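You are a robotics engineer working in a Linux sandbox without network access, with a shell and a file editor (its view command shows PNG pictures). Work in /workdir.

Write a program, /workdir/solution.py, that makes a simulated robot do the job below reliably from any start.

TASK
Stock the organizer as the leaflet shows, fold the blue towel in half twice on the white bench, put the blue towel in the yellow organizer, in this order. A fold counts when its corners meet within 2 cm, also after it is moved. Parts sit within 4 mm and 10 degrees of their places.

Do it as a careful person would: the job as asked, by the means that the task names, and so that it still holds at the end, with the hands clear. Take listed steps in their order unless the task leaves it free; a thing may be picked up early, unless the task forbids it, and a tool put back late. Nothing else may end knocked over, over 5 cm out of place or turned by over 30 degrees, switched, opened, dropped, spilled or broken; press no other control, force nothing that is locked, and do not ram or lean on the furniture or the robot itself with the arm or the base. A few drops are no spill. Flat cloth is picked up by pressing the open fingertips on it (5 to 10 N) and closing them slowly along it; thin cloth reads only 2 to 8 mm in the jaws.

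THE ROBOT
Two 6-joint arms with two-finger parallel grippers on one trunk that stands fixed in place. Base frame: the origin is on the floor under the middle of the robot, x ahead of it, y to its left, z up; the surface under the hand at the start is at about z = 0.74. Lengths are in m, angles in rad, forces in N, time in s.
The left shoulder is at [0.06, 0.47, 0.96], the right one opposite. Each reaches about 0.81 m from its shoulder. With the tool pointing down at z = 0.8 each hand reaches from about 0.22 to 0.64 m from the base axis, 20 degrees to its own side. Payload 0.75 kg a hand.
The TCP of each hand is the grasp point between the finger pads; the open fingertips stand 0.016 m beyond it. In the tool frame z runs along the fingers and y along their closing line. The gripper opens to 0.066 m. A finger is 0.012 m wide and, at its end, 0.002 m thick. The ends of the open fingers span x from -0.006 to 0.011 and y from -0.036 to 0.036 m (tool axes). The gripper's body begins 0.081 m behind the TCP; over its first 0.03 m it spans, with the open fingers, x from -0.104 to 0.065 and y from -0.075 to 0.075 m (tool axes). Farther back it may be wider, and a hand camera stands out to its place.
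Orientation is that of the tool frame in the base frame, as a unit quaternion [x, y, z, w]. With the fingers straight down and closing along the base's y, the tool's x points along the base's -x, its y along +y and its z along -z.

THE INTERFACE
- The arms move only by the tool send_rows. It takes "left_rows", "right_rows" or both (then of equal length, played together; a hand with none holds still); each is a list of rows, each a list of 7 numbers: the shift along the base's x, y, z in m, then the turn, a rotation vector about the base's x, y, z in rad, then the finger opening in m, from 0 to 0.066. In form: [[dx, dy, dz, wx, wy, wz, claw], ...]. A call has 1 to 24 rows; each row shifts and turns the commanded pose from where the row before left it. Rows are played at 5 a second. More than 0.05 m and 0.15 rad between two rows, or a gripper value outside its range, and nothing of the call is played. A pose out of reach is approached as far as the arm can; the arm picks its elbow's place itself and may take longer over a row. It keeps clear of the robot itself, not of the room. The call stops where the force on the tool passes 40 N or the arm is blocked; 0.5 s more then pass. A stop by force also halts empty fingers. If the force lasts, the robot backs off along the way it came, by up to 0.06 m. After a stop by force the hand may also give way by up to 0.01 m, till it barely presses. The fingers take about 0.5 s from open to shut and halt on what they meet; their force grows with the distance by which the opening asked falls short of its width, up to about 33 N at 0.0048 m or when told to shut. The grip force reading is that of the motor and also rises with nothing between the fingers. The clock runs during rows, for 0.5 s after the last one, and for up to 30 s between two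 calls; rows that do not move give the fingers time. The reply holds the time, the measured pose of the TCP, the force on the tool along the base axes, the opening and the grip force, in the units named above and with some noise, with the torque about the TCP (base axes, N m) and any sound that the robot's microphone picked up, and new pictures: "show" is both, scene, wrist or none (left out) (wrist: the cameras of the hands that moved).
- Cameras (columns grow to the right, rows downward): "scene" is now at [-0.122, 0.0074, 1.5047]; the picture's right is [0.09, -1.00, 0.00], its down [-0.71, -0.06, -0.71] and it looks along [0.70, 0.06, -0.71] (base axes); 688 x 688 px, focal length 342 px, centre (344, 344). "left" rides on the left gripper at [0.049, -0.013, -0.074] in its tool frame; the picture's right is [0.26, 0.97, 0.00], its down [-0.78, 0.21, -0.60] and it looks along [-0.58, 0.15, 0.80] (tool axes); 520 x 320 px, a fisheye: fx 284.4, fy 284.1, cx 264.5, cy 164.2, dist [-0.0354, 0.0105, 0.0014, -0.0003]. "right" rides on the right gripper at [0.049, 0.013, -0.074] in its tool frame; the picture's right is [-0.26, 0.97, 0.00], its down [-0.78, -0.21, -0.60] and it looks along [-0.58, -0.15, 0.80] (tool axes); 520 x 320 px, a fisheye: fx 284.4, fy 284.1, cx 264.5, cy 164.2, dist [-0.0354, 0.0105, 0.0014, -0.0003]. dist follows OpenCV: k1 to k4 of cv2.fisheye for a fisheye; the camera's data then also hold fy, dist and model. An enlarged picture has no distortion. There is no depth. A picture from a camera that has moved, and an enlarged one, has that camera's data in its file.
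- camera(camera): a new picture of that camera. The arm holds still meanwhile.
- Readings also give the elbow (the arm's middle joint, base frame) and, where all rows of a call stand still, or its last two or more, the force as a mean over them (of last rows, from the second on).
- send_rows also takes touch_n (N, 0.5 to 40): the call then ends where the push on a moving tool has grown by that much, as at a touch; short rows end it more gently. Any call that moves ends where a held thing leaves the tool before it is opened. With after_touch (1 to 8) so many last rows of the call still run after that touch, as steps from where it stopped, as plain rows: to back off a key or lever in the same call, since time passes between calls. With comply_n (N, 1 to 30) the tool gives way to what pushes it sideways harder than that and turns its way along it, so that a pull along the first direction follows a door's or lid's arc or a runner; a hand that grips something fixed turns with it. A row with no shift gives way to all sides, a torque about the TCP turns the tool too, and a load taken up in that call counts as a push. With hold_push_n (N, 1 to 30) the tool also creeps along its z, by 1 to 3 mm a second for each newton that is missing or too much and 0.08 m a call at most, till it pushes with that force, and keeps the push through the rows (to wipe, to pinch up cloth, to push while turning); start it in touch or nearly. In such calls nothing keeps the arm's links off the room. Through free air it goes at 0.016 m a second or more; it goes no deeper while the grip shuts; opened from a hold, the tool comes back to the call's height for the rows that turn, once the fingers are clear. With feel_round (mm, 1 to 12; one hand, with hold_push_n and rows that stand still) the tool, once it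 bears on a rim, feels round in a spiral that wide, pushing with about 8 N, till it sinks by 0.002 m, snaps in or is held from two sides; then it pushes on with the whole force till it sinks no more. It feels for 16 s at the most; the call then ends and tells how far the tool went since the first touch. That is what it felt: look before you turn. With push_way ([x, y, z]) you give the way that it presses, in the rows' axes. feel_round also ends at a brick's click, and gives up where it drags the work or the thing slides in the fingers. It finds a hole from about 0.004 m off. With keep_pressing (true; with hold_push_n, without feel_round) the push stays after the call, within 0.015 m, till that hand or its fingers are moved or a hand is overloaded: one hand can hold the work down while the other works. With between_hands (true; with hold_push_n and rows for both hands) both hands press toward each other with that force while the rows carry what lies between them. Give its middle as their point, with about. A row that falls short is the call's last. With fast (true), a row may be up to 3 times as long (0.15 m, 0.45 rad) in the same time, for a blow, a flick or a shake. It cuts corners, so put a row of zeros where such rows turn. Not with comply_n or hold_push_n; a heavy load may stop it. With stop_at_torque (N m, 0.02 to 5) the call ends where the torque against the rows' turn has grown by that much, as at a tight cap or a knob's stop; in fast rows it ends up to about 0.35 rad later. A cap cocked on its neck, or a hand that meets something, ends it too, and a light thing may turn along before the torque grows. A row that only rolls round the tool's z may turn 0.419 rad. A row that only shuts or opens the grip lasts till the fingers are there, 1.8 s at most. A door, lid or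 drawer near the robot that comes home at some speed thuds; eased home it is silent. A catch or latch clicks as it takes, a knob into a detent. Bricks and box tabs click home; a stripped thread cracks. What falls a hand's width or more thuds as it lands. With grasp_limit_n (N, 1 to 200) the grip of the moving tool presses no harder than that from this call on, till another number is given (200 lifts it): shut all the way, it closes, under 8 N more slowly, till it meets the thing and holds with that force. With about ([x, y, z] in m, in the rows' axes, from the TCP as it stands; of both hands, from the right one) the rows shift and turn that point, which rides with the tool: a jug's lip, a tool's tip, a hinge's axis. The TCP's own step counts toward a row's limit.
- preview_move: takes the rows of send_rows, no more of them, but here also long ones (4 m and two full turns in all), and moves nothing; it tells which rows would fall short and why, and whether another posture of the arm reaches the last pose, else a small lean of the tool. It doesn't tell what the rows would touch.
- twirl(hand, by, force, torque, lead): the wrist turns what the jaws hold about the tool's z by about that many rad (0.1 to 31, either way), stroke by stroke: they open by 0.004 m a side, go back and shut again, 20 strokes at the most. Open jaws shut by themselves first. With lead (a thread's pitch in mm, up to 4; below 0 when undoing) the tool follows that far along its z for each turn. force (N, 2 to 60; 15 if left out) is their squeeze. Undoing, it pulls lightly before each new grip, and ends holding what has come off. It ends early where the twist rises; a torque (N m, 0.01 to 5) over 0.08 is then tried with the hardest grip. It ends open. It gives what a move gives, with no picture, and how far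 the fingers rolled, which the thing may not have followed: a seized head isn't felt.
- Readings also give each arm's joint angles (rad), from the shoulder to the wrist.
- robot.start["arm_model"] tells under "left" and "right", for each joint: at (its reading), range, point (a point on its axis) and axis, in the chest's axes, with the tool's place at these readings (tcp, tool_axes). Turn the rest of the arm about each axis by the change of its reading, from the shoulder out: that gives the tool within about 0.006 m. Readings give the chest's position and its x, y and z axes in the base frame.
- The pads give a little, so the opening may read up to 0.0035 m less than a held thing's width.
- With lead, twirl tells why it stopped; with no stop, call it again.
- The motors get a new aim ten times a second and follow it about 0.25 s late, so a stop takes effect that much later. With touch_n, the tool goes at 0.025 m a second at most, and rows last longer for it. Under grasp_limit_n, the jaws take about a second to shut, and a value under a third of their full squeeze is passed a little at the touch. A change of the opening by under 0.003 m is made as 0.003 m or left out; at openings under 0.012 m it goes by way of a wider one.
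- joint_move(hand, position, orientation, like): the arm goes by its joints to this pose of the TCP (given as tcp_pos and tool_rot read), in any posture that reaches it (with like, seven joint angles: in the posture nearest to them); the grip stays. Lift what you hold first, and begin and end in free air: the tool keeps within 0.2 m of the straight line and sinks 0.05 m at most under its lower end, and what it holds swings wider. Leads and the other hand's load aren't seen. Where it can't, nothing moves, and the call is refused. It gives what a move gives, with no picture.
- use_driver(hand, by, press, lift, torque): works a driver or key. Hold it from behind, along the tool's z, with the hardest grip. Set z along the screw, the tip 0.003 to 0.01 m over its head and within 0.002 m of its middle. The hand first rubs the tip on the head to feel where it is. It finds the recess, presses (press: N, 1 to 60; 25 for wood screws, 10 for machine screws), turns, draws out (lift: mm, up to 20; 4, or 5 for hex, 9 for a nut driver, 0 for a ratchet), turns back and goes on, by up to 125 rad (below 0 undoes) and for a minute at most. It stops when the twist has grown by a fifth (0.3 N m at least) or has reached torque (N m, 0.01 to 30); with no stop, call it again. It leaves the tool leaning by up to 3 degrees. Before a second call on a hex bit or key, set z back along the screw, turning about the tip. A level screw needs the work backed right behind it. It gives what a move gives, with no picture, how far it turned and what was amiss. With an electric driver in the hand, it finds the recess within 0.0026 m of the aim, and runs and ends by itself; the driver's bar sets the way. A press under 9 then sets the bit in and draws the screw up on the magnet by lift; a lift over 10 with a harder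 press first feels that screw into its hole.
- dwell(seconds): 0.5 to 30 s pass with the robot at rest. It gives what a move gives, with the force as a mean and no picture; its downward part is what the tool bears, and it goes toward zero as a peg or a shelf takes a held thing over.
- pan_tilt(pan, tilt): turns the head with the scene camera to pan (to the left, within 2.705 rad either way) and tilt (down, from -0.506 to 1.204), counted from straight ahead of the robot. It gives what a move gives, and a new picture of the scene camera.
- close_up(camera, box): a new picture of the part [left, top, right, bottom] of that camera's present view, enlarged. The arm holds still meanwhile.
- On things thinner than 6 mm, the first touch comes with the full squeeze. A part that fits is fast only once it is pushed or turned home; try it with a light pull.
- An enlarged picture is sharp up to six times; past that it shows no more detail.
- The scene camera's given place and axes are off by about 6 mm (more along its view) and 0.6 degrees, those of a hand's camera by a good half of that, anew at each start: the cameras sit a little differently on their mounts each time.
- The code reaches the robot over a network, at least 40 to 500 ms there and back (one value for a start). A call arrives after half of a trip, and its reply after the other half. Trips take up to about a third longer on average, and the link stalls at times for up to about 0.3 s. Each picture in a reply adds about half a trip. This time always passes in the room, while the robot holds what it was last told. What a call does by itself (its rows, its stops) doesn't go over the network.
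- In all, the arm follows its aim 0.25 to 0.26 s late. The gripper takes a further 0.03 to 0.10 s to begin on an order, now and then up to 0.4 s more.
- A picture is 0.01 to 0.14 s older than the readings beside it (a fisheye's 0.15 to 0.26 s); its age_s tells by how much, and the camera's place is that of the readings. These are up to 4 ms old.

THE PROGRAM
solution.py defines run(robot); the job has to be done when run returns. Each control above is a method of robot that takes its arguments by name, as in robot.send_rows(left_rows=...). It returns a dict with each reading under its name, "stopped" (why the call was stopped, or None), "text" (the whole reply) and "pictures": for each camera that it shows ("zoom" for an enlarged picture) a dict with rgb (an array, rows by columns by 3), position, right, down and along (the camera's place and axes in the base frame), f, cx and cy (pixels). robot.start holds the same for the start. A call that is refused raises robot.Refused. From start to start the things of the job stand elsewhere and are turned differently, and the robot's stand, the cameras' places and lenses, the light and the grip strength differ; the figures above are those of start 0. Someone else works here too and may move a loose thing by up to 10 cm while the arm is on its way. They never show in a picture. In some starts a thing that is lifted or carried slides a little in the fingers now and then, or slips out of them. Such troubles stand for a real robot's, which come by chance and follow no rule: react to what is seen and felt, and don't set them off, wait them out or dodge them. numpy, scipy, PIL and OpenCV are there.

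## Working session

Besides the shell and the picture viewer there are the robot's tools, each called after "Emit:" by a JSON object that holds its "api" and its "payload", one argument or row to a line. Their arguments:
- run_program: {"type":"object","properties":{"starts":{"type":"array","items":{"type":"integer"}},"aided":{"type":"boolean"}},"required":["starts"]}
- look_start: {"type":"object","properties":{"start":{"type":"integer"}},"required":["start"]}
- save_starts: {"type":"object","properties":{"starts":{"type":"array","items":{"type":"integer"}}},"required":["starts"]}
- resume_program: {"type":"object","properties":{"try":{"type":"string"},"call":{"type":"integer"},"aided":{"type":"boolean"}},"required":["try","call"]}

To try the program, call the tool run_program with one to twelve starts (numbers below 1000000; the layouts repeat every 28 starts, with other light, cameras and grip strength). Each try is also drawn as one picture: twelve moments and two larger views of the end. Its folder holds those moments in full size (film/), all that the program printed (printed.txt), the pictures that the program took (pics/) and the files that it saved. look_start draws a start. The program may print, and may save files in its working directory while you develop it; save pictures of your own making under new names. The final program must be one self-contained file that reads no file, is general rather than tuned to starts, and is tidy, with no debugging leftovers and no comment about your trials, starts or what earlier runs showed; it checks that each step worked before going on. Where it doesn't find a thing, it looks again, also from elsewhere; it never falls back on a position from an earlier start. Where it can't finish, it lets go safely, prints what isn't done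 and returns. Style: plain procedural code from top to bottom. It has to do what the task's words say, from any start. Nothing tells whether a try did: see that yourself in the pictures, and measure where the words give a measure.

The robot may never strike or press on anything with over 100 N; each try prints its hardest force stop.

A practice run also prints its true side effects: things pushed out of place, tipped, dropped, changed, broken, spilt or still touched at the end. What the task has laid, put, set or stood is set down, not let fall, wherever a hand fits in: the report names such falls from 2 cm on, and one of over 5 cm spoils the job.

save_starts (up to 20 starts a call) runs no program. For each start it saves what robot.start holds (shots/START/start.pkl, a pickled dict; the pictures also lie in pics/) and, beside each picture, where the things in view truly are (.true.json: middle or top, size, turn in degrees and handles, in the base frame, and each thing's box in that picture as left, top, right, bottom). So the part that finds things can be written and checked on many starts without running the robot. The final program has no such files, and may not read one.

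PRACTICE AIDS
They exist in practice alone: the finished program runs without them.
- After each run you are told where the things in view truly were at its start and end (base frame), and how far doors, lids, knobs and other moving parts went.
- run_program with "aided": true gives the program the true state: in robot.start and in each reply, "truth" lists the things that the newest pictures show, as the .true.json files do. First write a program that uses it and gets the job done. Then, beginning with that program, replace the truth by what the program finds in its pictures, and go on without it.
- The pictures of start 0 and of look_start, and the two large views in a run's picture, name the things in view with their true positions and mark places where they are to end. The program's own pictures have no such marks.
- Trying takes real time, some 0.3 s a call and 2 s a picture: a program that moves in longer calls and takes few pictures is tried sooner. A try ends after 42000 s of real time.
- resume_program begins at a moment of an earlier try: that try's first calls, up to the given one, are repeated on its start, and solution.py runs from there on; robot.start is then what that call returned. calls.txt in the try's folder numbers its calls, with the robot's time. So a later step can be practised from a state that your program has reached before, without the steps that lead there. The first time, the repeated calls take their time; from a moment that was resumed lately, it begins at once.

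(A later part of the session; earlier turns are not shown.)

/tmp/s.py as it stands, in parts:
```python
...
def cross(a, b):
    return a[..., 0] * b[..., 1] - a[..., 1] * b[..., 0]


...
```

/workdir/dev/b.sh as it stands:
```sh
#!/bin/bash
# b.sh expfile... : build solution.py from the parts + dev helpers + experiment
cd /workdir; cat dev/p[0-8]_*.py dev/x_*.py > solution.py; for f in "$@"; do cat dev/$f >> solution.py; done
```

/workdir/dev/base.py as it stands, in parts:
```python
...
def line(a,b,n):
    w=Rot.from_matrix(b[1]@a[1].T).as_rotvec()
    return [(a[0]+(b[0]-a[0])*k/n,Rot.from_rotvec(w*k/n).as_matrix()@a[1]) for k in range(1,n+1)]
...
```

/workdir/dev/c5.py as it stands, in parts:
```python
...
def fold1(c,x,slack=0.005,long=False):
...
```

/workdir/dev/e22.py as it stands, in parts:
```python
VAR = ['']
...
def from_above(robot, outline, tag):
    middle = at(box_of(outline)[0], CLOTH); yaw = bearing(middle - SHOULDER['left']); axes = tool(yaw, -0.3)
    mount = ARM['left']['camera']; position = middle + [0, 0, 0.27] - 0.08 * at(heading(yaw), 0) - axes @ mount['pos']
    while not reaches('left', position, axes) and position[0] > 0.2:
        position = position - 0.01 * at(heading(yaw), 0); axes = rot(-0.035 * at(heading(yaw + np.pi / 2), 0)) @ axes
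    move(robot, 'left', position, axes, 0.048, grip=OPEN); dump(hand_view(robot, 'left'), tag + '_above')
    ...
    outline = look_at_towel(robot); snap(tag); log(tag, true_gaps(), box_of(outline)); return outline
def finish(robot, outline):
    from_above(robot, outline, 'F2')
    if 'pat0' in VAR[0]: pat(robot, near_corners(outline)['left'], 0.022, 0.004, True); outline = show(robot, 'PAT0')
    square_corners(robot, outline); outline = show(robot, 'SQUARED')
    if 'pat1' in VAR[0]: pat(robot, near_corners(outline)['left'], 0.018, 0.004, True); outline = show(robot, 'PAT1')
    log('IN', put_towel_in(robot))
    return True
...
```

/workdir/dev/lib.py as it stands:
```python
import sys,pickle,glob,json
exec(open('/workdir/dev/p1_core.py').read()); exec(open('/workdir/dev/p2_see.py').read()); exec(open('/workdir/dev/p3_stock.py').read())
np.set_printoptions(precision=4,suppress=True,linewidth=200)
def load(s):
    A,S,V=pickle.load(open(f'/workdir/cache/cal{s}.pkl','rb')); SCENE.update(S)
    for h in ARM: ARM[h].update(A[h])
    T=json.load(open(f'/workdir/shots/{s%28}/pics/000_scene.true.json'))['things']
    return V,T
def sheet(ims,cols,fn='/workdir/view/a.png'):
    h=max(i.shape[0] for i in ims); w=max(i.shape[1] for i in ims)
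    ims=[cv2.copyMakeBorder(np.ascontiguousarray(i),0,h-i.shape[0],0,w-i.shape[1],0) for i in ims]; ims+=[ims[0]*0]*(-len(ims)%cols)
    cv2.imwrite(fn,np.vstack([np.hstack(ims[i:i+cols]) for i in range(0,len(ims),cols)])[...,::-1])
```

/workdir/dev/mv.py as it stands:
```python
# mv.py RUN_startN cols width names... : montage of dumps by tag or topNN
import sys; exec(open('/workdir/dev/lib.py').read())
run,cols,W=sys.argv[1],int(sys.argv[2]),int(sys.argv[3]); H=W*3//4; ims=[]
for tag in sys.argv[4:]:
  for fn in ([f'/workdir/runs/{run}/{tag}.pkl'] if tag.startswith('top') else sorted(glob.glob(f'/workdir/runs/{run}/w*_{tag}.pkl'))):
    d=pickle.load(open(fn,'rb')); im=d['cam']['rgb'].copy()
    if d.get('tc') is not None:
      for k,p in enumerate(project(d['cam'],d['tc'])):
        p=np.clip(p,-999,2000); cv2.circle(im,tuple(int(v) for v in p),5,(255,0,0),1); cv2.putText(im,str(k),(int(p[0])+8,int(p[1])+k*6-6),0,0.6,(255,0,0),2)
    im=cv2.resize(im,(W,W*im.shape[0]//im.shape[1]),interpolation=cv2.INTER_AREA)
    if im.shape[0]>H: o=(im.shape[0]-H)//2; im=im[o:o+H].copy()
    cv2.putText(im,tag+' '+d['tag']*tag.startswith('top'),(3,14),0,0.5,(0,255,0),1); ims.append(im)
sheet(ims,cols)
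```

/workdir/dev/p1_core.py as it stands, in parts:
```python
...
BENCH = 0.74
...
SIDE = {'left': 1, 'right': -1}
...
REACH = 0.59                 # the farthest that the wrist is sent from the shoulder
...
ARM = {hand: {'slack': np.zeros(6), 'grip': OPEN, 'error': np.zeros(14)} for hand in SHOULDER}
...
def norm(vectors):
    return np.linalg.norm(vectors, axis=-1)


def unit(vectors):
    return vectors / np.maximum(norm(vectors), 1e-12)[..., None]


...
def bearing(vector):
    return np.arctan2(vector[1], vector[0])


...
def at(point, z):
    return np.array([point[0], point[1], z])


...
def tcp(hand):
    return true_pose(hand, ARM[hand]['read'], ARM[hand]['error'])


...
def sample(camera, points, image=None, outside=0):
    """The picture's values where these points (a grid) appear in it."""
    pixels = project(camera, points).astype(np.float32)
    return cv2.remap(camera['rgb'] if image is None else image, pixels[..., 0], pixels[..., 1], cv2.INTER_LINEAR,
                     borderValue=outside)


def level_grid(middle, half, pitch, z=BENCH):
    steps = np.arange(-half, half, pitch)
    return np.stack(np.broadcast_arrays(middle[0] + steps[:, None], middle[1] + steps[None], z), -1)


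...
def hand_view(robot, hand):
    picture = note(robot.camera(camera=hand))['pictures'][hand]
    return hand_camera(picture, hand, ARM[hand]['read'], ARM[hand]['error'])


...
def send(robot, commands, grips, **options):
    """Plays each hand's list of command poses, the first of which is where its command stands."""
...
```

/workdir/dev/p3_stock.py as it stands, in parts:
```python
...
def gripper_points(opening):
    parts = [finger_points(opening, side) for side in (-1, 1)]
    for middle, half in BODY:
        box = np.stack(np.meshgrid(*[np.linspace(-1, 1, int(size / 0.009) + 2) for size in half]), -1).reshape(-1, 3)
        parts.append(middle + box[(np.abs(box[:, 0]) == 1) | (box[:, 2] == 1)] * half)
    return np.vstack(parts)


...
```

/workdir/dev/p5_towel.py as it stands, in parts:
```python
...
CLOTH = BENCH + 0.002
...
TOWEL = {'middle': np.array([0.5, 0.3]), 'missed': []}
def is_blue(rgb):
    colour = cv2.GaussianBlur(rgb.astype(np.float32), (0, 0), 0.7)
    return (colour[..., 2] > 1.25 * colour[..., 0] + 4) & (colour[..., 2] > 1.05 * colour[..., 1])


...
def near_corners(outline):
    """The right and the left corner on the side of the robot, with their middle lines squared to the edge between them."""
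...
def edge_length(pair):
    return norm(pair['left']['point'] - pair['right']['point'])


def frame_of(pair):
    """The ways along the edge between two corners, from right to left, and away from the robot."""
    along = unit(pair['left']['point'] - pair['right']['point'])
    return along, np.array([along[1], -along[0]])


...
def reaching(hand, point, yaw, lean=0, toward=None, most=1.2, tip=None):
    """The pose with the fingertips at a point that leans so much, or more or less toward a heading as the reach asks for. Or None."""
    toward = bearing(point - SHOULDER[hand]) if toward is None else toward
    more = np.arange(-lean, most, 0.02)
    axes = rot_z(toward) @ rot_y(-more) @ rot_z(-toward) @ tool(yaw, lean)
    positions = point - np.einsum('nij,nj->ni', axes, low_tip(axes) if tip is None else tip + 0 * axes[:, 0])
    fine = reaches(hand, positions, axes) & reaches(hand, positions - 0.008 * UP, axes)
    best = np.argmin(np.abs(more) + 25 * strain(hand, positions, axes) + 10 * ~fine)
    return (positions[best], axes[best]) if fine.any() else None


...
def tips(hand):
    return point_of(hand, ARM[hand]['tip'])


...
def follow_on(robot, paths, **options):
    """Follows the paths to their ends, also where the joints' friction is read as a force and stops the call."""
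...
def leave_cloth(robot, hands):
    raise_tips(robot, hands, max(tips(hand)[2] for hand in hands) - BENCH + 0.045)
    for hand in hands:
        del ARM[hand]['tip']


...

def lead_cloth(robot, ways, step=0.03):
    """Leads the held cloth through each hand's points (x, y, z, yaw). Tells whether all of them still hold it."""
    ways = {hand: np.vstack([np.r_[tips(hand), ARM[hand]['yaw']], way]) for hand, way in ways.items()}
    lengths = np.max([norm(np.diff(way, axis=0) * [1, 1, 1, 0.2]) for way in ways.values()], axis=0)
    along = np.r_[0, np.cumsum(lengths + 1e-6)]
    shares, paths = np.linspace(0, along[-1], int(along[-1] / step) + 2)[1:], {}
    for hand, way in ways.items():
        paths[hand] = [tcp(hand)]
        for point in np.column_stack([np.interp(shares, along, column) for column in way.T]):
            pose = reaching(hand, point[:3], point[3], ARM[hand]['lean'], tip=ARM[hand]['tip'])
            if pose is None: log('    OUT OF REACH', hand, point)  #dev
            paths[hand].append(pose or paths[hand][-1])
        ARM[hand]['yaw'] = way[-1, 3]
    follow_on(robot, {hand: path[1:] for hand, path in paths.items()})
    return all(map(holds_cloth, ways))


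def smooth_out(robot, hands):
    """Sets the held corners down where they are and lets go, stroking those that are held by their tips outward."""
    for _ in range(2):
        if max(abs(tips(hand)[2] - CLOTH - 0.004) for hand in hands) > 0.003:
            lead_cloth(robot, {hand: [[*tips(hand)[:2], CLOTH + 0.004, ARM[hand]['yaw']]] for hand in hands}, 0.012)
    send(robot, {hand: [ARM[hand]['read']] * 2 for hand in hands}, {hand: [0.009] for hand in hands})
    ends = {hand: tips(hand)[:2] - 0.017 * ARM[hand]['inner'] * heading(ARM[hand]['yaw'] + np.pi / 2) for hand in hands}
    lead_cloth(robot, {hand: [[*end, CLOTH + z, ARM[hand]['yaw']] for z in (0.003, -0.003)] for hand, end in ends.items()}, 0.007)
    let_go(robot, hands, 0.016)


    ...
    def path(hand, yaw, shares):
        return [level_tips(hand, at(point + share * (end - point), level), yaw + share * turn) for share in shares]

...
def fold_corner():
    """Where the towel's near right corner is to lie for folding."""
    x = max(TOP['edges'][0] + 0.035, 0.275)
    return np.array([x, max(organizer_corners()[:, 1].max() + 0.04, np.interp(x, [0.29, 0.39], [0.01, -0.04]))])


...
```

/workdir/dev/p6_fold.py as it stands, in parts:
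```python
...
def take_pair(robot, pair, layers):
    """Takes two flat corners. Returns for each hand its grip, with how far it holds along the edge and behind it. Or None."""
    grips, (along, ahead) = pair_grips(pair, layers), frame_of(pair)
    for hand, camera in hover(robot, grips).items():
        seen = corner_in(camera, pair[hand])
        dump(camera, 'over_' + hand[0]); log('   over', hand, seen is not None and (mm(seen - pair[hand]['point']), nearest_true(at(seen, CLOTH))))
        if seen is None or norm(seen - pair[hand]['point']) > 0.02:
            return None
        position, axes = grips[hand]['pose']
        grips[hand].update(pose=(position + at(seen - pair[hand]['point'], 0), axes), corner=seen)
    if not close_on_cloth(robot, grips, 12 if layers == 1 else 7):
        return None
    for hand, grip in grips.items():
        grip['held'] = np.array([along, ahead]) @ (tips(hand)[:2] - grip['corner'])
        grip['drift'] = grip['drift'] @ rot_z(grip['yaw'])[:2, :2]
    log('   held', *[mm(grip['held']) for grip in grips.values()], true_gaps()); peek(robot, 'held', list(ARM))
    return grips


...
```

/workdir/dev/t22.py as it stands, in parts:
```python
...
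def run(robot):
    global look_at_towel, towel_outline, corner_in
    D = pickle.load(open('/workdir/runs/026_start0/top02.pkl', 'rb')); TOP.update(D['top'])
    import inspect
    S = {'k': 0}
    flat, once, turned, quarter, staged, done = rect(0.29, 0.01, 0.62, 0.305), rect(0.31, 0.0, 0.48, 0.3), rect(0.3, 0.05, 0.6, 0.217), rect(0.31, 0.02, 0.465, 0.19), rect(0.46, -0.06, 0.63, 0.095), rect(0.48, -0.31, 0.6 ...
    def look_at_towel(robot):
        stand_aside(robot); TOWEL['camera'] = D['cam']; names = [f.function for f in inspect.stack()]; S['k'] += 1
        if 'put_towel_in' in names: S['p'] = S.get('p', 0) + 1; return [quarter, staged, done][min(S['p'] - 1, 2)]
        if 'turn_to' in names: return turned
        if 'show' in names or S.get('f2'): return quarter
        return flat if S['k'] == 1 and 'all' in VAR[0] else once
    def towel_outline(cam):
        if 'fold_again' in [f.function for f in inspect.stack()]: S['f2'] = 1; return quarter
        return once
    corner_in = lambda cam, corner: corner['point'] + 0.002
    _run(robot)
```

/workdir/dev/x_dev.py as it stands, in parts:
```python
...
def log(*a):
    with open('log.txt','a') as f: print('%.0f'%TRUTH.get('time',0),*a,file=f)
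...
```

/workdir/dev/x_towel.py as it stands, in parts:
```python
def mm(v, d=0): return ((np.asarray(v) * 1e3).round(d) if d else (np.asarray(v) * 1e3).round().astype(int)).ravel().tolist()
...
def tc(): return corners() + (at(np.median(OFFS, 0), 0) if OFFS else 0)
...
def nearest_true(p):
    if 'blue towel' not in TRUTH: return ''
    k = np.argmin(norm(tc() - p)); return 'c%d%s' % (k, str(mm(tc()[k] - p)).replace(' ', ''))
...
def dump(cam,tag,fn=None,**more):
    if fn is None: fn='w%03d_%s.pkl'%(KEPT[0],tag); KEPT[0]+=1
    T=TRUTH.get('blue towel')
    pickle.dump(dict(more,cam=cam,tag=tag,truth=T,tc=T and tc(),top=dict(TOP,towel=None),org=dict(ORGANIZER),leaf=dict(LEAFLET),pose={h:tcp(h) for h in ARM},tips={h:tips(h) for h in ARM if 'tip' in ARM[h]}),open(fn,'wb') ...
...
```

View /workdir/view/a.png

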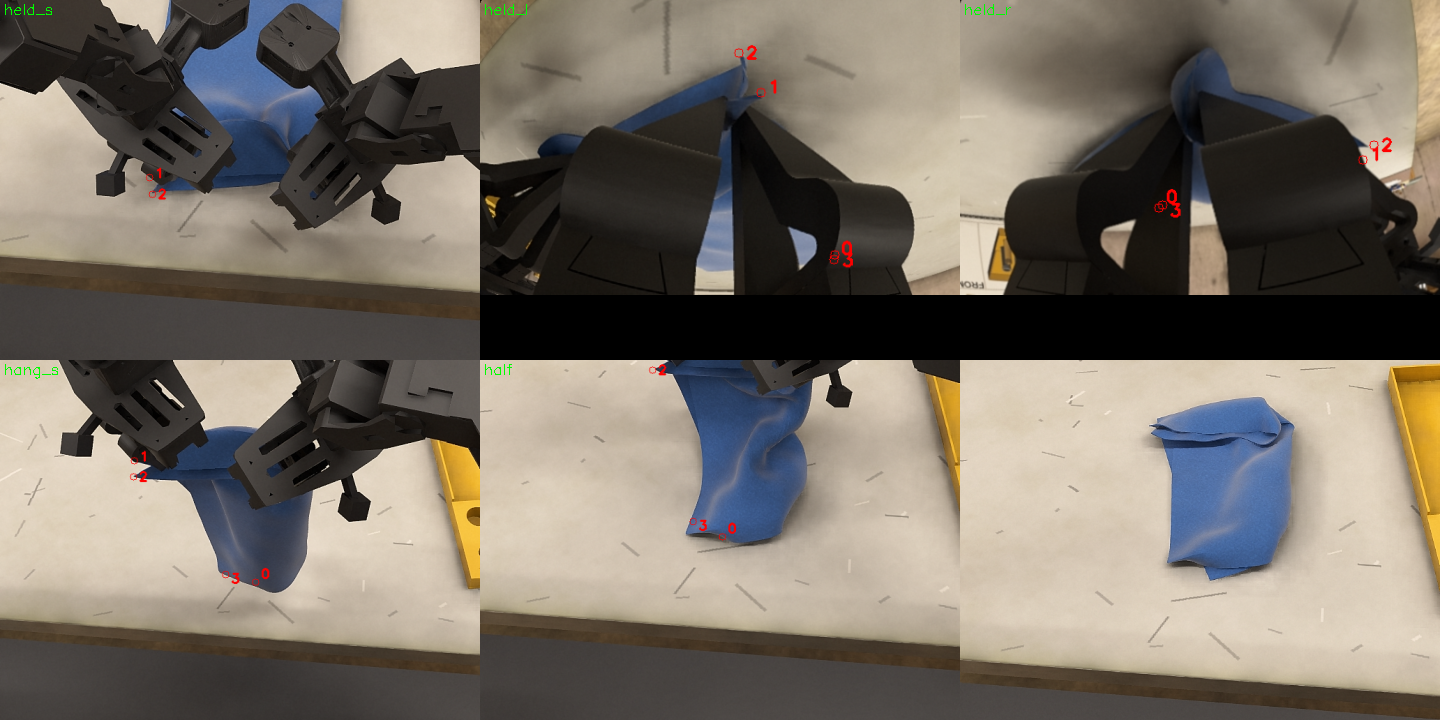

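```bash
cd /workdir
cat > dev/e23.py <<'EOF'

def far_corners(outline):
    pair = near_corners(-outline)
    return {hand: dict(pair[other], point=-pair[other]['point'], inward=-pair[other]['inward']) for hand, other in zip(ARM, list(ARM)[::-1])}
def corner_in(camera, corner, within=0.025):
    grid = level_grid(corner['point'], within + 0.007, 0.0005, CLOTH)
    blue = cv2.morphologyEx(is_blue(sample(camera, grid)).astype(np.uint8), cv2.MORPH_OPEN, np.ones((3, 3)))
    shifts = grid[blue > 0, :2] - corner['point']
    if len(shifts) < 200:
        return None
    depth = shifts @ corner['inward'] + 0.3 * np.abs(cross(shifts, corner['inward']))
    shift = shifts[depth < depth.min() + 0.001].mean(0)
    return corner['point'] + shift if norm(shift) < within else None
def hands_gap():
    G = gripper_points(0.02); c = [tcp(h)[0] + G @ tcp(h)[1].T for h in ARM]
    return mm(cKDTree(c[0]).query(c[1])[0].min())
def fold(robot, pair, length, layers, fold1=fold):
    if layers == 1: return fold1(robot, pair, length, 1)
    grips = take_pair(robot, pair, 2)
    if grips is None: return False
    along, ahead = frame_of(pair); turn = bearing(ahead)
    width = norm((tips('left') - tips('right'))[:2])
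    crease = fold_corner()[0] + 0.03; start = (tips('left') + tips('right'))[:2] / 2; back = (crease - start[0]) / ahead[0]
    end = 2.2 if 'y90' not in VAR[0] else 1.6
    def lead(stations, step=0.02):
        ok = lead_cloth(robot, {hand: [[*(start + (back + x) * ahead + SIDE[hand] * width / 2 * along), BENCH + z, turn - SIDE[hand] * yaws[k]] for x, z, *yaws in stations] for k, hand in enumerate(ARM)}, step)
        log('   gap', hands_gap()); return ok
    lead([(-back - 0.005, 0.06, 0.9, 0.785), (-0.03, 0.125, 1.6, 0.9)]); peek(robot, 'up', list(ARM))
    lead([(0.02, 0.115, end, 1.3), (0.075, 0.08, end, end)]); peek(robot, 'over', [])
    lying = {hand: {'point': pair[hand]['point'] + ((crease - pair[hand]['point'][0]) / ahead[0] + length / 2) * ahead, 'inward': unit(-ahead - SIDE[hand] * along)} for hand in ARM}
    for within, z in ((0.06, 0.04), (0.025, 0.018)):
        for hand in ARM:
            camera = hand_view(robot, hand); seen = corner_in(camera, lying[hand], within)
            dump(camera, 'again_' + hand[0]); log('   again', hand, seen is not None and (mm(seen - lying[hand]['point']), nearest_true(at(seen, CLOTH))))
            lying[hand]['point'] = lying[hand]['point'] if seen is None else seen
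        along, ahead = frame_of(lying)
        places = {hand: lying[hand]['point'] + (0.003 + 0.8 * norm(grips[hand]['held'])) * lying[hand]['inward'] for hand in ARM}
        way = unit(places['left'] - places['right']); places['right'] = places['left'] - width * way
        lead_cloth(robot, {hand: [[*places[hand], BENCH + z, bearing(ahead) - SIDE[hand] * end]] for hand in ARM}, 0.015); log('   gap', hands_gap())
    lead_cloth(robot, {hand: [[*places[hand], BENCH + 0.011, ARM[hand]['yaw']]] for hand in ARM}, 0.012)
    log('   placed', *[mm(tips(h) - at(places[h], BENCH + 0.011)) for h in places], nearest_true(tips('left'))); peek(robot, 'low', list(ARM))
    send(robot, {hand: [ARM[hand]['read']] * 3 for hand in ARM}, {hand: [0.012, 0.045] for hand in ARM}); peek(robot, 'open', list(ARM))
    leave_cloth(robot, list(ARM))
    TOWEL['middle'] = (lying['left']['point'] + lying['right']['point']) / 2 - length / 4 * ahead
    return True
_peek = peek
def peek(robot, tag, hands=(), half=0.2, at_=None):
    _peek(robot, tag, hands, half, (tcp('left')[0] + tcp('right')[0]) / 2 - [0, 0, 0.03] if not hands and at_ is None else at_)
EOF
sed -i 's/close_on_cloth(robot, grips, 12 if layers == 1 else 7)/close_on_cloth(robot, grips, *((12, 0.007) if layers == 1 else (7, 0.011)))/' dev/p6_fold.py
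echo '["pat1","y90 pat0","all pat1"]' > dev/queue.json
sed -i "s/corner_in = lambda cam, corner:/corner_in = lambda cam, corner, w=0:/" dev/t22.py
dev/b.sh e22.py e23.py t22.py; V=0 timeout 300 python3 dev/mock.py 0 2>&1 | tail -5; grep  "OUT OF\|gap" /tmp/mock/999_start0/log.txt | head -20; dev/b.sh e22.py e23.py
```

```text
mock ok: calls 81 sim s 124 pics 36
36    gap [13]
41    gap [45]
42    gap [80]
44    gap [85]
```

```bash
cd /workdir && cat >> dev/t22.py <<'EOF'
_fo = follow
def follow(robot, paths, grip=None, **o):
    if len(paths) == 2:
        G = gripper_points(0.03)[::3]; g = [cKDTree(a[0] + G @ a[1].T).query(b[0] + G @ b[1].T)[0].min() for a, b in zip(paths['left'], paths['right'])]
        if min(g) < 0.06: log('      PATHGAP', mm(g), mm(paths['left'][-1][0]), mm(paths['right'][-1][0]))
    return _fo(robot, paths, grip, **o)
EOF
dev/b.sh e22.py e23.py t22.py; V=0 timeout 300 python3 dev/mock.py 0 2>&1 | tail -5; grep  "OUT OF\|gap\|GAP\|again\|placed" /tmp/mock/999_start0/log.txt | head -20; dev/b.sh e22.py e23.py
```

```text
mock ok: calls 81 sim s 124 pics 36
23       PATHGAP [839, 760, 680, 594, 509, 425, 341, 256, 162, 127, 106, 62, 54, 49, 49] [321, 196, 794] [316, 66, 795]
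27       PATHGAP [44, 49] [323, 198, 769] [318, 68, 770]
28       PATHGAP [53, 50, 48] [321, 200, 752] [319, 68, 753]
32       PATHGAP [42, 43] [315, 204, 771] [322, 68, 772]
34       PATHGAP [40, 41, 37, 32, 28, 25, 21, 17, 16, 16] [286, 198, 882] [285, 69, 883]
36    gap [13]
36       PATHGAP [15, 13, 15, 19, 25, 28, 31, 31, 31, 32, 33, 34, 36, 41, 48, 49, 53] [389, 199, 837] [391, 66, 837]
41    gap [45]
41    again left ([2, 2], 'c2[50,21,-1]')
41    again right ([2, 2], 'c2[50,188,-1]')
41       PATHGAP [55, 61, 67, 73, 80] [450, 201, 797] [445, 64, 795]
42    gap [80]
42    again left ([2, 2], 'c2[48,19,-1]')
42    again right ([2, 2], 'c2[48,186,-1]')
44    gap [85]
45    placed [0, 0, 0] [3, 3, 5] c2[62,33,-10]
```

Emit:
{"api": "resume_program", "payload": {
  "try": "026_start0",
  "call": 90,
  "aided": true
}}

```text
start 0: the program ran to its end; ended at 428 s after 130 calls; force stops 0; side effects: none; picture: runs/042_start0/film.png
truly, at the start (base frame, m): yellow organizer middle [0.462, 0.026, 0.755], turned -81.0 degrees; brass pipe nipple middle [0.318, -0.196, 0.759], turned -177.0 degrees; brass pipe nipple middle [0.632, -0.241, 0.765], turned 127.0 degrees; brass pipe nipple middle [0.553, -0.187, 0.772], turned 106.0 degrees; brass pipe nipple middle [0.576, -0.286, 0.778], turned -31.0 degrees; brass pipe nipple middle [0.661, -0.173, 0.784], turned -54.0 degrees; brass pipe nipple middle [0.438, -0.279, 0.791], turned -87.0 degrees; black pipe nipple middle [0.552, -0.35, 0.759], turned -84.0 degrees; black pipe nipple middle [0.343, -0.355, 0.765], turned -179.0 degrees; black pipe nipple middle [0.451, -0.177, 0.772], turned -65.0 degrees; black pipe nipple middle [0.296, -0.277, 0.778], turned 66.0 degrees; black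 pipe nipple middle [0.35, -0.257, 0.784], turned 119.0 degrees; black pipe nipple middle [0.504, -0.215, 0.791], turned 176.0 degrees; blue towel middle [0.475, 0.37, 0.755], its own corners [[0.439, 0.372, 0.741], [0.402, 0.289, 0.764], [0.508, 0.244, 0.741], [0.585, 0.468, 0.741]], 36% lying open; white bench top [0.595, 0.215, 0.74], turned -90.0 degrees; yellow organizer top [0.516, 0.034, 0.744], turned -81.0 degrees
truly, at the end (base frame, m): yellow organizer middle [0.51, -0.238, 0.755], turned -81.0 degrees; brass pipe nipple middle [0.318, -0.196, 0.759], turned -177.0 degrees; brass pipe nipple middle [0.654, -0.355, 0.765], turned 128.0 degrees; brass pipe nipple middle [0.58, -0.367, 0.772], turned 111.0 degrees; brass pipe nipple middle [0.601, -0.364, 0.778], turned -8.0 degrees; brass pipe nipple middle [0.694, -0.348, 0.784], turned -63.0 degrees; brass pipe nipple middle [0.456, -0.387, 0.791], turned -92.0 degrees; black pipe nipple middle [0.557, -0.374, 0.759], turned -83.0 degrees; black pipe nipple middle [0.341, -0.359, 0.765], turned 176.0 degrees; black pipe nipple middle [0.485, -0.386, 0.772], turned -69.0 degrees; black pipe nipple middle [0.296, -0.277, 0.778], turned 66.0 degrees; black pipe nipple middle [0.374, -0.403, 0.784], turned 113.0 degrees; black pipe nipple middle [0.532, -0.378, 0.791], turned 171.0 degrees; blue towel middle [0.547, -0.22, 0.755], its own corners [[0.595, -0.1, 0.769], [0.613, -0.255, 0.776], [0.627, -0.255, 0.761], [0.582, -0.08, 0.768]], 35% lying open; white bench top [0.595, 0.215, 0.74], turned -90.0 degrees; yellow organizer top [0.564, -0.229, 0.744], turned -81.0 degrees
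```

```bash
cd /workdir && cut -c1-260 runs/042_start0/log.txt; python3 dev/mv.py 042_start0 4 400 up_s over_s again_l again_r low_s low_l open_l open_r F2_above top01
```

```text
195 VARIANT pat1
203     down ([2, -3, -3], [-8, -5, -3])
208    shoved left [3, -6, -1] [-15, 1, 14] [-13.8  10.2  15.9]
214   TURNED 1-2[14,7,9] 0-3[7,-2,7] (array([0.4594, 0.1135]), 0.3062936067581177, 0.1666940450668335, np.float64(3.103608253278102))
214 TOP 0 turned 0.5 [607, 191, 748, 321, 200, 750, 307, 193, 741, 600, 193, 741]
219    over left ([1, 0], 'c2[-3,2,-1]')
219    over right ([1, -1], 'c2[-23,158,-1]')
222     down ([1, -1, -2], [-13, -14, -1]) ([0, 3, -1], [7, -4, 0])
228     closed ('left', 0.004, 'c2[-19,10,8]') ('right', 0.0035, 'c2[-29,117,12]')
228    held [-21, 16] [30, 12] 1-2[8,1,10] 0-3[0,2,3]
228    held [585, 189, 744, 318, 184, 768, 310, 183, 758, 585, 187, 741] [0.004, 0.0035] 1-2[8,1,10] 0-3[0,2,3]
232    gap [3]
232    up [462, 185, 746, 290, 186, 885, 284, 190, 875, 465, 183, 742] [0.004, 0.0035] 1-2[6,-4,10] 0-3[-3,2,4]
234   STOP stopped in row 4 (left hand): the arm was blocked (hand on the other arm); the commanded p
238    gap [32]
238    over [460, 184, 746, 384, 187, 845, 383, 194, 832, 463, 183, 742] [] 1-2[1,-7,13] 0-3[-3,1,4]
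238    again left ([-1, -30], 'c3[0,2,0]')
238    again right False
242    gap [35]
242    again left ([0, 0], 'c3[0,2,-1]')
242    again right ([10, 16], 'c3[-10,114,-1]')
244    gap [49]
245    placed [1, -2, 1] [1, 2, 3] c2[5,18,6]
245    low [460, 185, 744, 457, 170, 770, 456, 178, 757, 462, 184, 741] [0.004, 0.0035] 1-0[-3,-15,26] 2-0[-4,-7,13] 1-2[1,-8,13] 0-3[-2,1,3] 1-3[-5,-14,29] 2-3[-6,-6,16]
248    open [462, 178, 745, 431, 169, 757, 419, 150, 752, 464, 176, 741] [0.0452, 0.044] 1-0[-31,-9,12] 2-0[-43,-28,7] 1-2[12,19,5] 0-3[-2,2,4] 1-3[-33,-7,16] 2-3[-45,-26,11]
256 TOP 1 F2 0.18 [462, 175, 745, 432, 168, 756, 420, 149, 753, 465, 174, 741]
256 F2 1-0[-30,-7,11] 2-0[-42,-26,8] 1-2[12,19,3] 0-3[-3,1,4] 1-3[-33,-6,15] 2-3[-45,-25,12] (array([0.4435, 0.0911]), 0.16887781023979187, 0.1287907063961029, np.float64(1.63385299893249))
265     down ([3, -4, -1], [-12, -14, 5])
274    squared [448, 170, 742, 449, 172, 770, 437, 153, 770, 452, 170, 741] [0.0063] 1-0[1,2,28] 2-0[-11,-17,28] 2-1[-12,-19,0] 0-3[-4,0,1] 1-3[-3,2,29] 2-3[-15,-17,29]
284 TOP 2 SQUARED 0.2 [463, 172, 744, 449, 170, 765, 442, 152, 758, 467, 171, 741]
284 SQUARED 1-0[-14,-2,21] 2-0[-21,-20,14] 1-2[7,18,7] 0-3[-4,1,3] 1-3[-18,-1,24] 2-3[-25,-19,17] (array([0.4472, 0.0888]), 0.17183886468410492, 0.13947251439094543, np.float64(1.7292229364194778))
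291     down ([1, 0, -2], [-10, -7, 2])
293    pat [463, 172, 744, 449, 170, 765, 441, 152, 758, 466, 171, 741] [0.02] 1-0[-14,-2,21] 2-0[-22,-20,14] 1-2[8,18,7] 0-3[-3,1,3] 1-3[-17,-1,24] 2-3[-25,-19,17]
299 TOP 3 PAT1 0.2 [462, 172, 743, 446, 169, 763, 439, 152, 758, 466, 172, 741]
299 PAT1 1-0[-16,-3,20] 2-0[-23,-20,15] 1-2[7,17,5] 0-3[-4,0,2] 1-3[-20,-3,22] 2-3[-27,-20,17] (array([0.4449, 0.0877]), 0.17080573737621307, 0.14382334053516388, np.float64(1.7330319558580773))
307     down ([0, -2, 0], [-10, -7, 3])
312    shoved left [9, -9, 2] [-41, -27, 12] [-13.8  13.7  23.2]
318   TURNED 1-0[-10,17,28] 2-0[-18,17,18] 1-2[8,0,10] 0-3[1,3,2] 1-3[-9,20,30] 2-3[-17,20,20] (array([0.5354, 0.0094]), 0.176004096865654, 0.13172781467437744, np.float64(3.0310890452146992))
327     down ([2, -3, 1], [-18, -18, 1])
329    shoved left [8, -5, 1] [-38, -31, 4] [-9.3 13.3 15.7]
335   TURNED 1-0[-14,17,22] 2-0[-21,12,13] 1-2[7,5,9] 0-3[-1,4,2] 1-3[-15,21,24] 2-3[-22,16,15] (array([0.5266, 0.0177]), 0.17184209823608398, 0.12994274497032166, np.float64(3.114795926701416))
335 TOP 4 staged 0.2 [611, -1, 743, 597, 16, 765, 590, 11, 756, 612, -5, 741]
343     down ([2, 2, 3], [12, -14, 11])
347     closed ('right', 0.0035, 'c2[19,25,51]')
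347    T1 [604, 21, 745, 539, 21, 801, 546, 23, 796, 605, 18, 741] [0.0035] 1-2[-7,-2,5] 0-3[-1,3,4]
352    T3 [594, -84, 771, 614, -220, 765, 625, -221, 752, 580, -71, 758] [0.003] 1-2[-11,1,13] 0-3[14,-13,13]
360 TOP 5 T 0.32 [594, -84, 772, 617, -219, 765, 627, -221, 754, 581, -71, 759]
360 PUT 1-2[-10,2,11] 0-3[13,-13,13] (array([ 0.5518, -0.1958]), 0.2276705801486969, 0.1672062873840332, np.float64(1.6694792699674568)) [27]
367     down ([3, 0, 1], [10, -14, 1])
369    shoved right [-1, 21, 4] [27, -25, 12] [-19.9  -0.6  17.7]
374 TOP 6 T 0.33 [598, -97, 777, 633, -249, 768, 638, -251, 759, 586, -78, 781]
374 PUT 3-0[-12,19,4] 1-2[-5,2,9] (array([ 0.5659, -0.2162]), 0.2257314771413803, 0.17696620523929596, np.float64(1.8126328920894075)) [14]
381     down ([2, 1, 1], [8, -12, -1])
382    shoved right [3, 13, 4] [21, -30, 16] [-14.3  -2.8  12. ]
387 TOP 7 T 0.34 [599, -97, 775, 624, -252, 769, 637, -252, 755, 586, -79, 773]
387 PUT 1-2[-13,0,14] 0-3[13,-18,2] (array([ 0.5661, -0.2158]), 0.22439318895339966, 0.17545326054096222, np.float64(1.837672764896173)) [15]
394     down ([3, 0, 0], [-2, -12, -8])
396    shoved right [3, 11, 4] [25, -23, 20] [-15.8  -3.4  10.5]
400 TOP 8 T 0.34 [599, -97, 775, 623, -250, 769, 639, -253, 754, 586, -79, 773]
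400 PUT 1-2[-16,3,15] 0-3[13,-18,2] (array([ 0.5666, -0.2163]), 0.22423900663852692, 0.17563679814338684, np.float64(1.8423675017790624)) [15]
407     down ([3, 1, 1], [6, -12, -7])
409    shoved right [2, 12, 4] [17, -27, 18] [-14.9  -1.8  11.2]
414 TOP 9 T 0.34 [600, -98, 773, 624, -254, 771, 639, -255, 756, 587, -80, 772]
414 PUT 1-2[-15,1,15] 0-3[13,-18,1] (array([ 0.565 , -0.2165]), 0.22419513761997223, 0.17413116991519928, np.float64(1.824054241253619)) [14]
421     down ([2, 1, 1], [4, -9, -2])
422    shoved right [2, 14, 4] [27, -33, 14] [-13.6  -1.7  12.5]
427 TOP 10 T 0.35 [603, -102, 769, 621, -257, 776, 635, -257, 761, 590, -82, 768]
427 PUT 1-2[-14,0,15] 0-3[13,-20,1] (array([ 0.5642, -0.217 ]), 0.22312848269939423, 0.1724047213792801, np.float64(1.8225434632567306)) [13]
427 IN False
```

View /workdir/view/a.png

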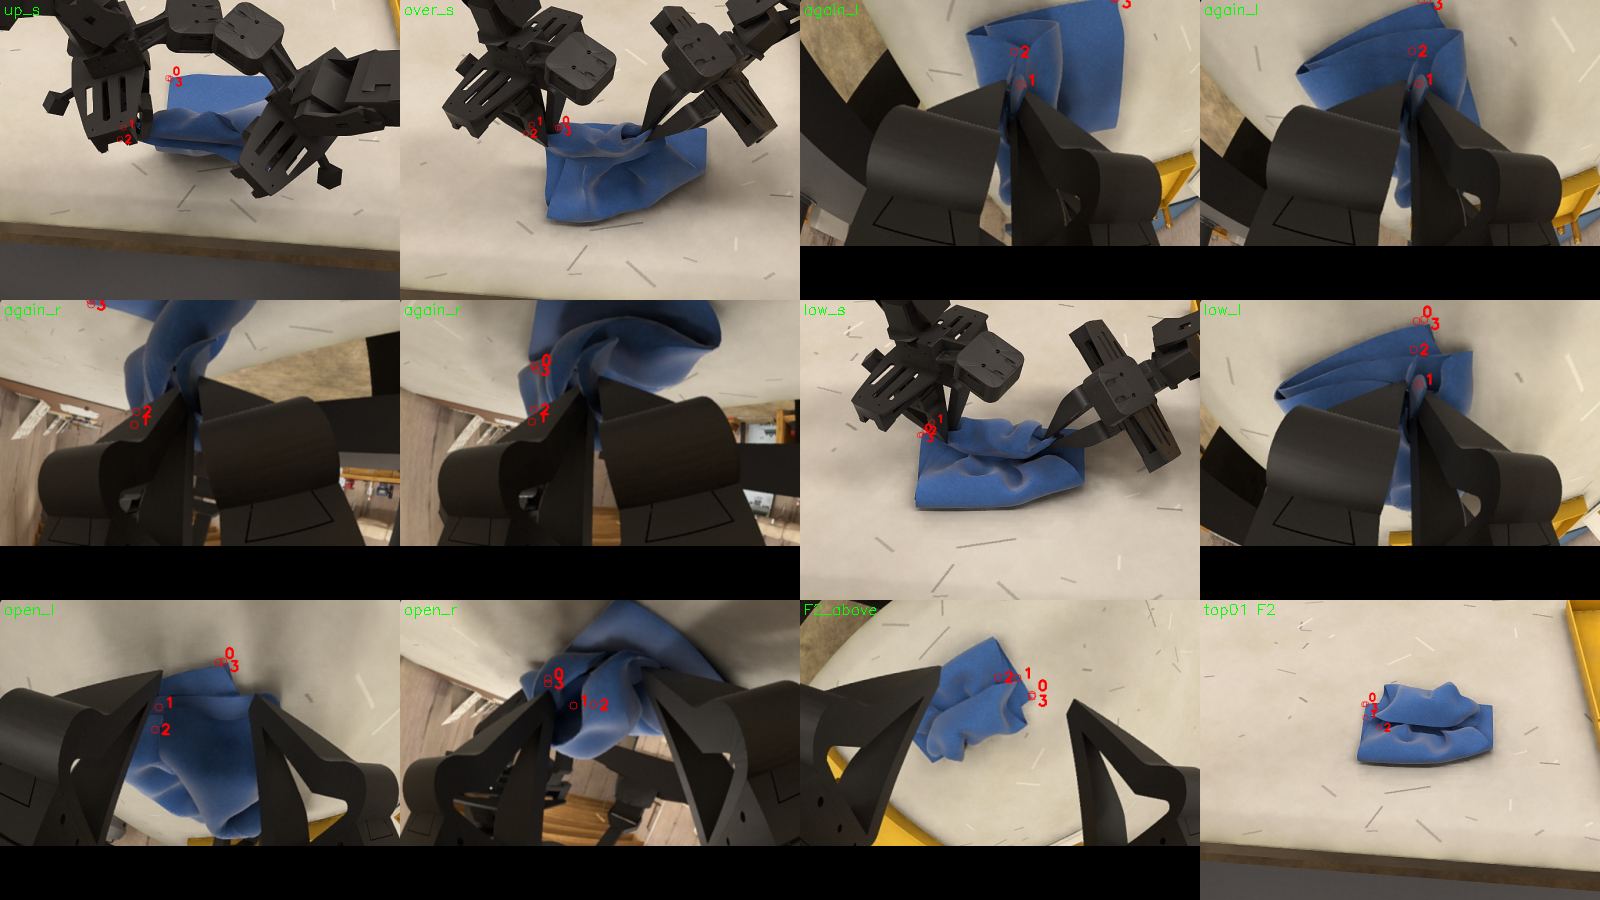

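```bash
cd /workdir
python3 - <<'EOF'
p='/workdir/dev/p5_towel.py'; s=open(p).read()
s=s.replace("more = np.arange(-lean, most, 0.02)","more = np.arange(-max(lean, 0), most, 0.02)")
old=s[s.index("def lead_cloth"):s.index("def smooth_out")]
new='''def lead_cloth(robot, ways, step=0.03):
    """Leads the held cloth through each hand's points (x, y, z, yaw and maybe lean). Tells whether all of them still hold it."""
    ways = {hand: np.array([[*point, ARM[hand]['lean']][:5] for point in [[*tips(hand), ARM[hand]['yaw']], *way]]) for hand, way in ways.items()}
    lengths = np.max([norm(np.diff(way, axis=0) * [1, 1, 1, 0.2, 0.2]) for way in ways.values()], axis=0)
    along = np.r_[0, np.cumsum(lengths + 1e-6)]
    shares, paths = np.linspace(0, along[-1], int(along[-1] / step) + 2)[1:], {}
    for hand, way in ways.items():
        paths[hand] = [tcp(hand)]
        for point in np.column_stack([np.interp(shares, along, column) for column in way.T]):
            pose = reaching(hand, point[:3], *point[3:], tip=ARM[hand]['tip'])
            if pose is None: log('    OUT OF REACH', hand, point)  #dev
            paths[hand].append(pose or paths[hand][-1])
        ARM[hand]['yaw'], ARM[hand]['lean'] = way[-1, 3:]
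    follow_on(robot, {hand: path[1:] for hand, path in paths.items()})
    return all(map(holds_cloth, ways))


'''
s=s.replace(old,new); open(p,'w').write(s)
p='/workdir/dev/e23.py'; s=open(p).read()
old=s[s.index("    end = 2.2"):s.index("    TOWEL['middle'] = (lying")]
new='''    def lead(stations, step=0.02):
        ok = lead_cloth(robot, {hand: [[*(start + (back + x) * ahead + SIDE[hand] * width / 2 * along), BENCH + z, turn + SIDE[hand] * turns[k][0], turns[k][1]] for x, z, *turns in stations] for k, hand in enumerate(ARM)}, step)
        log('   gap', hands_gap()); return ok
    lead([(-back - 0.005, 0.05, (-0.5, 0.0), (-0.785, 0.68)), (-0.03, 0.12, (0.7, -0.4), (-0.6, 0.68))]); peek(robot, 'up', list(ARM))
    lead([(0.01, 0.115, (0.8, -0.55), (0.2, 0.3)), (0.06, 0.08, (0.8, -0.65), (0.9, -0.3))]); peek(robot, 'over', [])
    lying = {hand: {'point': pair[hand]['point'] + ((crease - pair[hand]['point'][0]) / ahead[0] + length / 2) * ahead, 'inward': unit(-ahead - SIDE[hand] * along)} for hand in ARM}
    log('   expected', mm(lying['left']['point']), nearest_true(at(lying['left']['point'], CLOTH)))
    T = tc(); lying['right']['point'] += (T[[0, 3], :2].mean(0) if T[0, 2] < 0.76 and 'mock' not in os.getcwd() else lying['left']['point']) - lying['left']['point']; lying['left']['point'] = lying['right']['point'] + edge_length(pair) * along
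    for hand in ARM: dump(hand_view(robot, hand), 'again_' + hand[0])
    places = {'left': lying['left']['point'] + 0.036 * lying['left']['inward']}; places['right'] = places['left'] - width * along
    lead_cloth(robot, {hand: [[*(places[hand] - d * ahead), BENCH + z, turn + SIDE[hand] * yaw, lean] for d, z in ((0.015, 0.04), (0, 0.018))] for hand, yaw, lean in (('left', 0.8, -0.8), ('right', 1.0, -0.6))}, 0.015); log('   gap', hands_gap())
    log('   placed', *[mm(tips(h) - at(places[h], BENCH + 0.018)) for h in places], nearest_true(tips('left')), [tcp(h)[1][:, 2] for h in ARM]); peek(robot, 'low', list(ARM))
    send(robot, {hand: [ARM[hand]['read']] * 3 for hand in ARM}, {hand: [0.012, 0.03] for hand in ARM}); peek(robot, 'open', list(ARM))
    follow(robot, {hand: line(hand, tcp(hand), (tcp(hand)[0] - 0.05 * tcp(hand)[1][:, 2], tcp(hand)[1]), 0.015) for hand in ARM})
    leave_cloth(robot, list(ARM))
'''
s=s.replace(old,new)
s+='''
def finish(robot, outline):
    from_above(robot, outline, 'F2')
'''
open(p,'w').write(s)
EOF
echo '["a","b","c","d"]' > dev/queue.json
dev/b.sh e22.py e23.py t22.py; V=0 timeout 300 python3 dev/mock.py 0 2>&1 | tail -5; grep  "OUT OF\|gap\|GAP\|again\|placed" /tmp/mock/999_start0/log.txt | head -20; dev/b.sh e22.py e23.py
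```

```text
mock ok: calls 41 sim s 57 pics 22
23       PATHGAP [839, 760, 680, 594, 509, 425, 341, 256, 162, 127, 106, 62, 54, 49, 49] [321, 196, 794] [316, 66, 795]
27       PATHGAP [44, 49] [323, 198, 769] [318, 68, 770]
28       PATHGAP [53, 50, 48] [321, 200, 752] [319, 68, 753]
32       PATHGAP [42, 43] [315, 204, 771] [322, 68, 772]
34       PATHGAP [51, 53, 49, 48, 51, 55, 57, 52, 50, 51, 53, 59, 65, 73, 78, 79, 82] [297, 212, 872] [283, 69, 877]
38    gap [87]
38       PATHGAP [81, 80, 72, 63, 56, 56, 61, 63, 64, 68, 73, 75, 80, 82, 88, 94, 100, 108, 109] [388, 214, 828] [383, 59, 831]
43    gap [98]
45    gap [117]
45    placed [0, 1, 0] [1, 0, 2] c2[78,47,-17] [array([-0.498 , -0.5126, -0.6994]), array([-0.1312,  0.7139, -0.6879])]
```

Emit:
{"api": "resume_program", "payload": {
  "try": "026_start0",
  "call": 90,
  "aided": true
}}

```text
start 0: the program ran to its end; ended at 261 s after 42 calls; force stops 0; side effects: none; picture: runs/043_start0/film.png
truly, at the start (base frame, m): yellow organizer middle [0.462, 0.026, 0.755], turned -81.0 degrees; brass pipe nipple middle [0.318, -0.196, 0.759], turned -177.0 degrees; brass pipe nipple middle [0.632, -0.241, 0.765], turned 127.0 degrees; brass pipe nipple middle [0.553, -0.187, 0.772], turned 106.0 degrees; brass pipe nipple middle [0.576, -0.286, 0.778], turned -31.0 degrees; brass pipe nipple middle [0.661, -0.173, 0.784], turned -54.0 degrees; brass pipe nipple middle [0.438, -0.279, 0.791], turned -87.0 degrees; black pipe nipple middle [0.552, -0.35, 0.759], turned -84.0 degrees; black pipe nipple middle [0.343, -0.355, 0.765], turned -179.0 degrees; black pipe nipple middle [0.451, -0.177, 0.772], turned -65.0 degrees; black pipe nipple middle [0.296, -0.277, 0.778],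 turned 66.0 degrees; black pipe nipple middle [0.35, -0.257, 0.784], turned 119.0 degrees; black pipe nipple middle [0.504, -0.215, 0.791], turned 176.0 degrees; blue towel middle [0.475, 0.37, 0.755], its own corners [[0.439, 0.372, 0.741], [0.402, 0.289, 0.764], [0.508, 0.244, 0.741], [0.585, 0.468, 0.741]], 36% lying open; white bench top [0.595, 0.215, 0.74], turned -90.0 degrees; yellow organizer top [0.516, 0.034, 0.744], turned -81.0 degrees
truly, at the end (base frame, m): yellow organizer middle [0.509, -0.238, 0.755], turned -81.0 degrees; brass pipe nipple middle [0.318, -0.196, 0.759], turned -177.0 degrees; brass pipe nipple middle [0.654, -0.355, 0.765], turned 128.0 degrees; brass pipe nipple middle [0.58, -0.367, 0.772], turned 111.0 degrees; brass pipe nipple middle [0.601, -0.364, 0.778], turned -8.0 degrees; brass pipe nipple middle [0.694, -0.348, 0.784], turned -63.0 degrees; brass pipe nipple middle [0.456, -0.387, 0.791], turned -92.0 degrees; black pipe nipple middle [0.557, -0.373, 0.759], turned -83.0 degrees; black pipe nipple middle [0.341, -0.359, 0.765], turned 176.0 degrees; black pipe nipple middle [0.485, -0.386, 0.772], turned -69.0 degrees; black pipe nipple middle [0.296, -0.277, 0.778], turned 66.0 degrees; black pipe nipple middle [0.374, -0.403, 0.784], turned 113.0 degrees; black pipe nipple middle [0.532, -0.378, 0.791], turned 171.0 degrees; blue towel middle [0.383, 0.101, 0.748], its own corners [[0.415, 0.203, 0.747], [0.418, 0.172, 0.746], [0.423, 0.168, 0.747], [0.421, 0.201, 0.743]], 25% lying open; white bench top [0.595, 0.215, 0.74], turned -90.0 degrees; yellow organizer top [0.564, -0.229, 0.744], turned -81.0 degrees
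```

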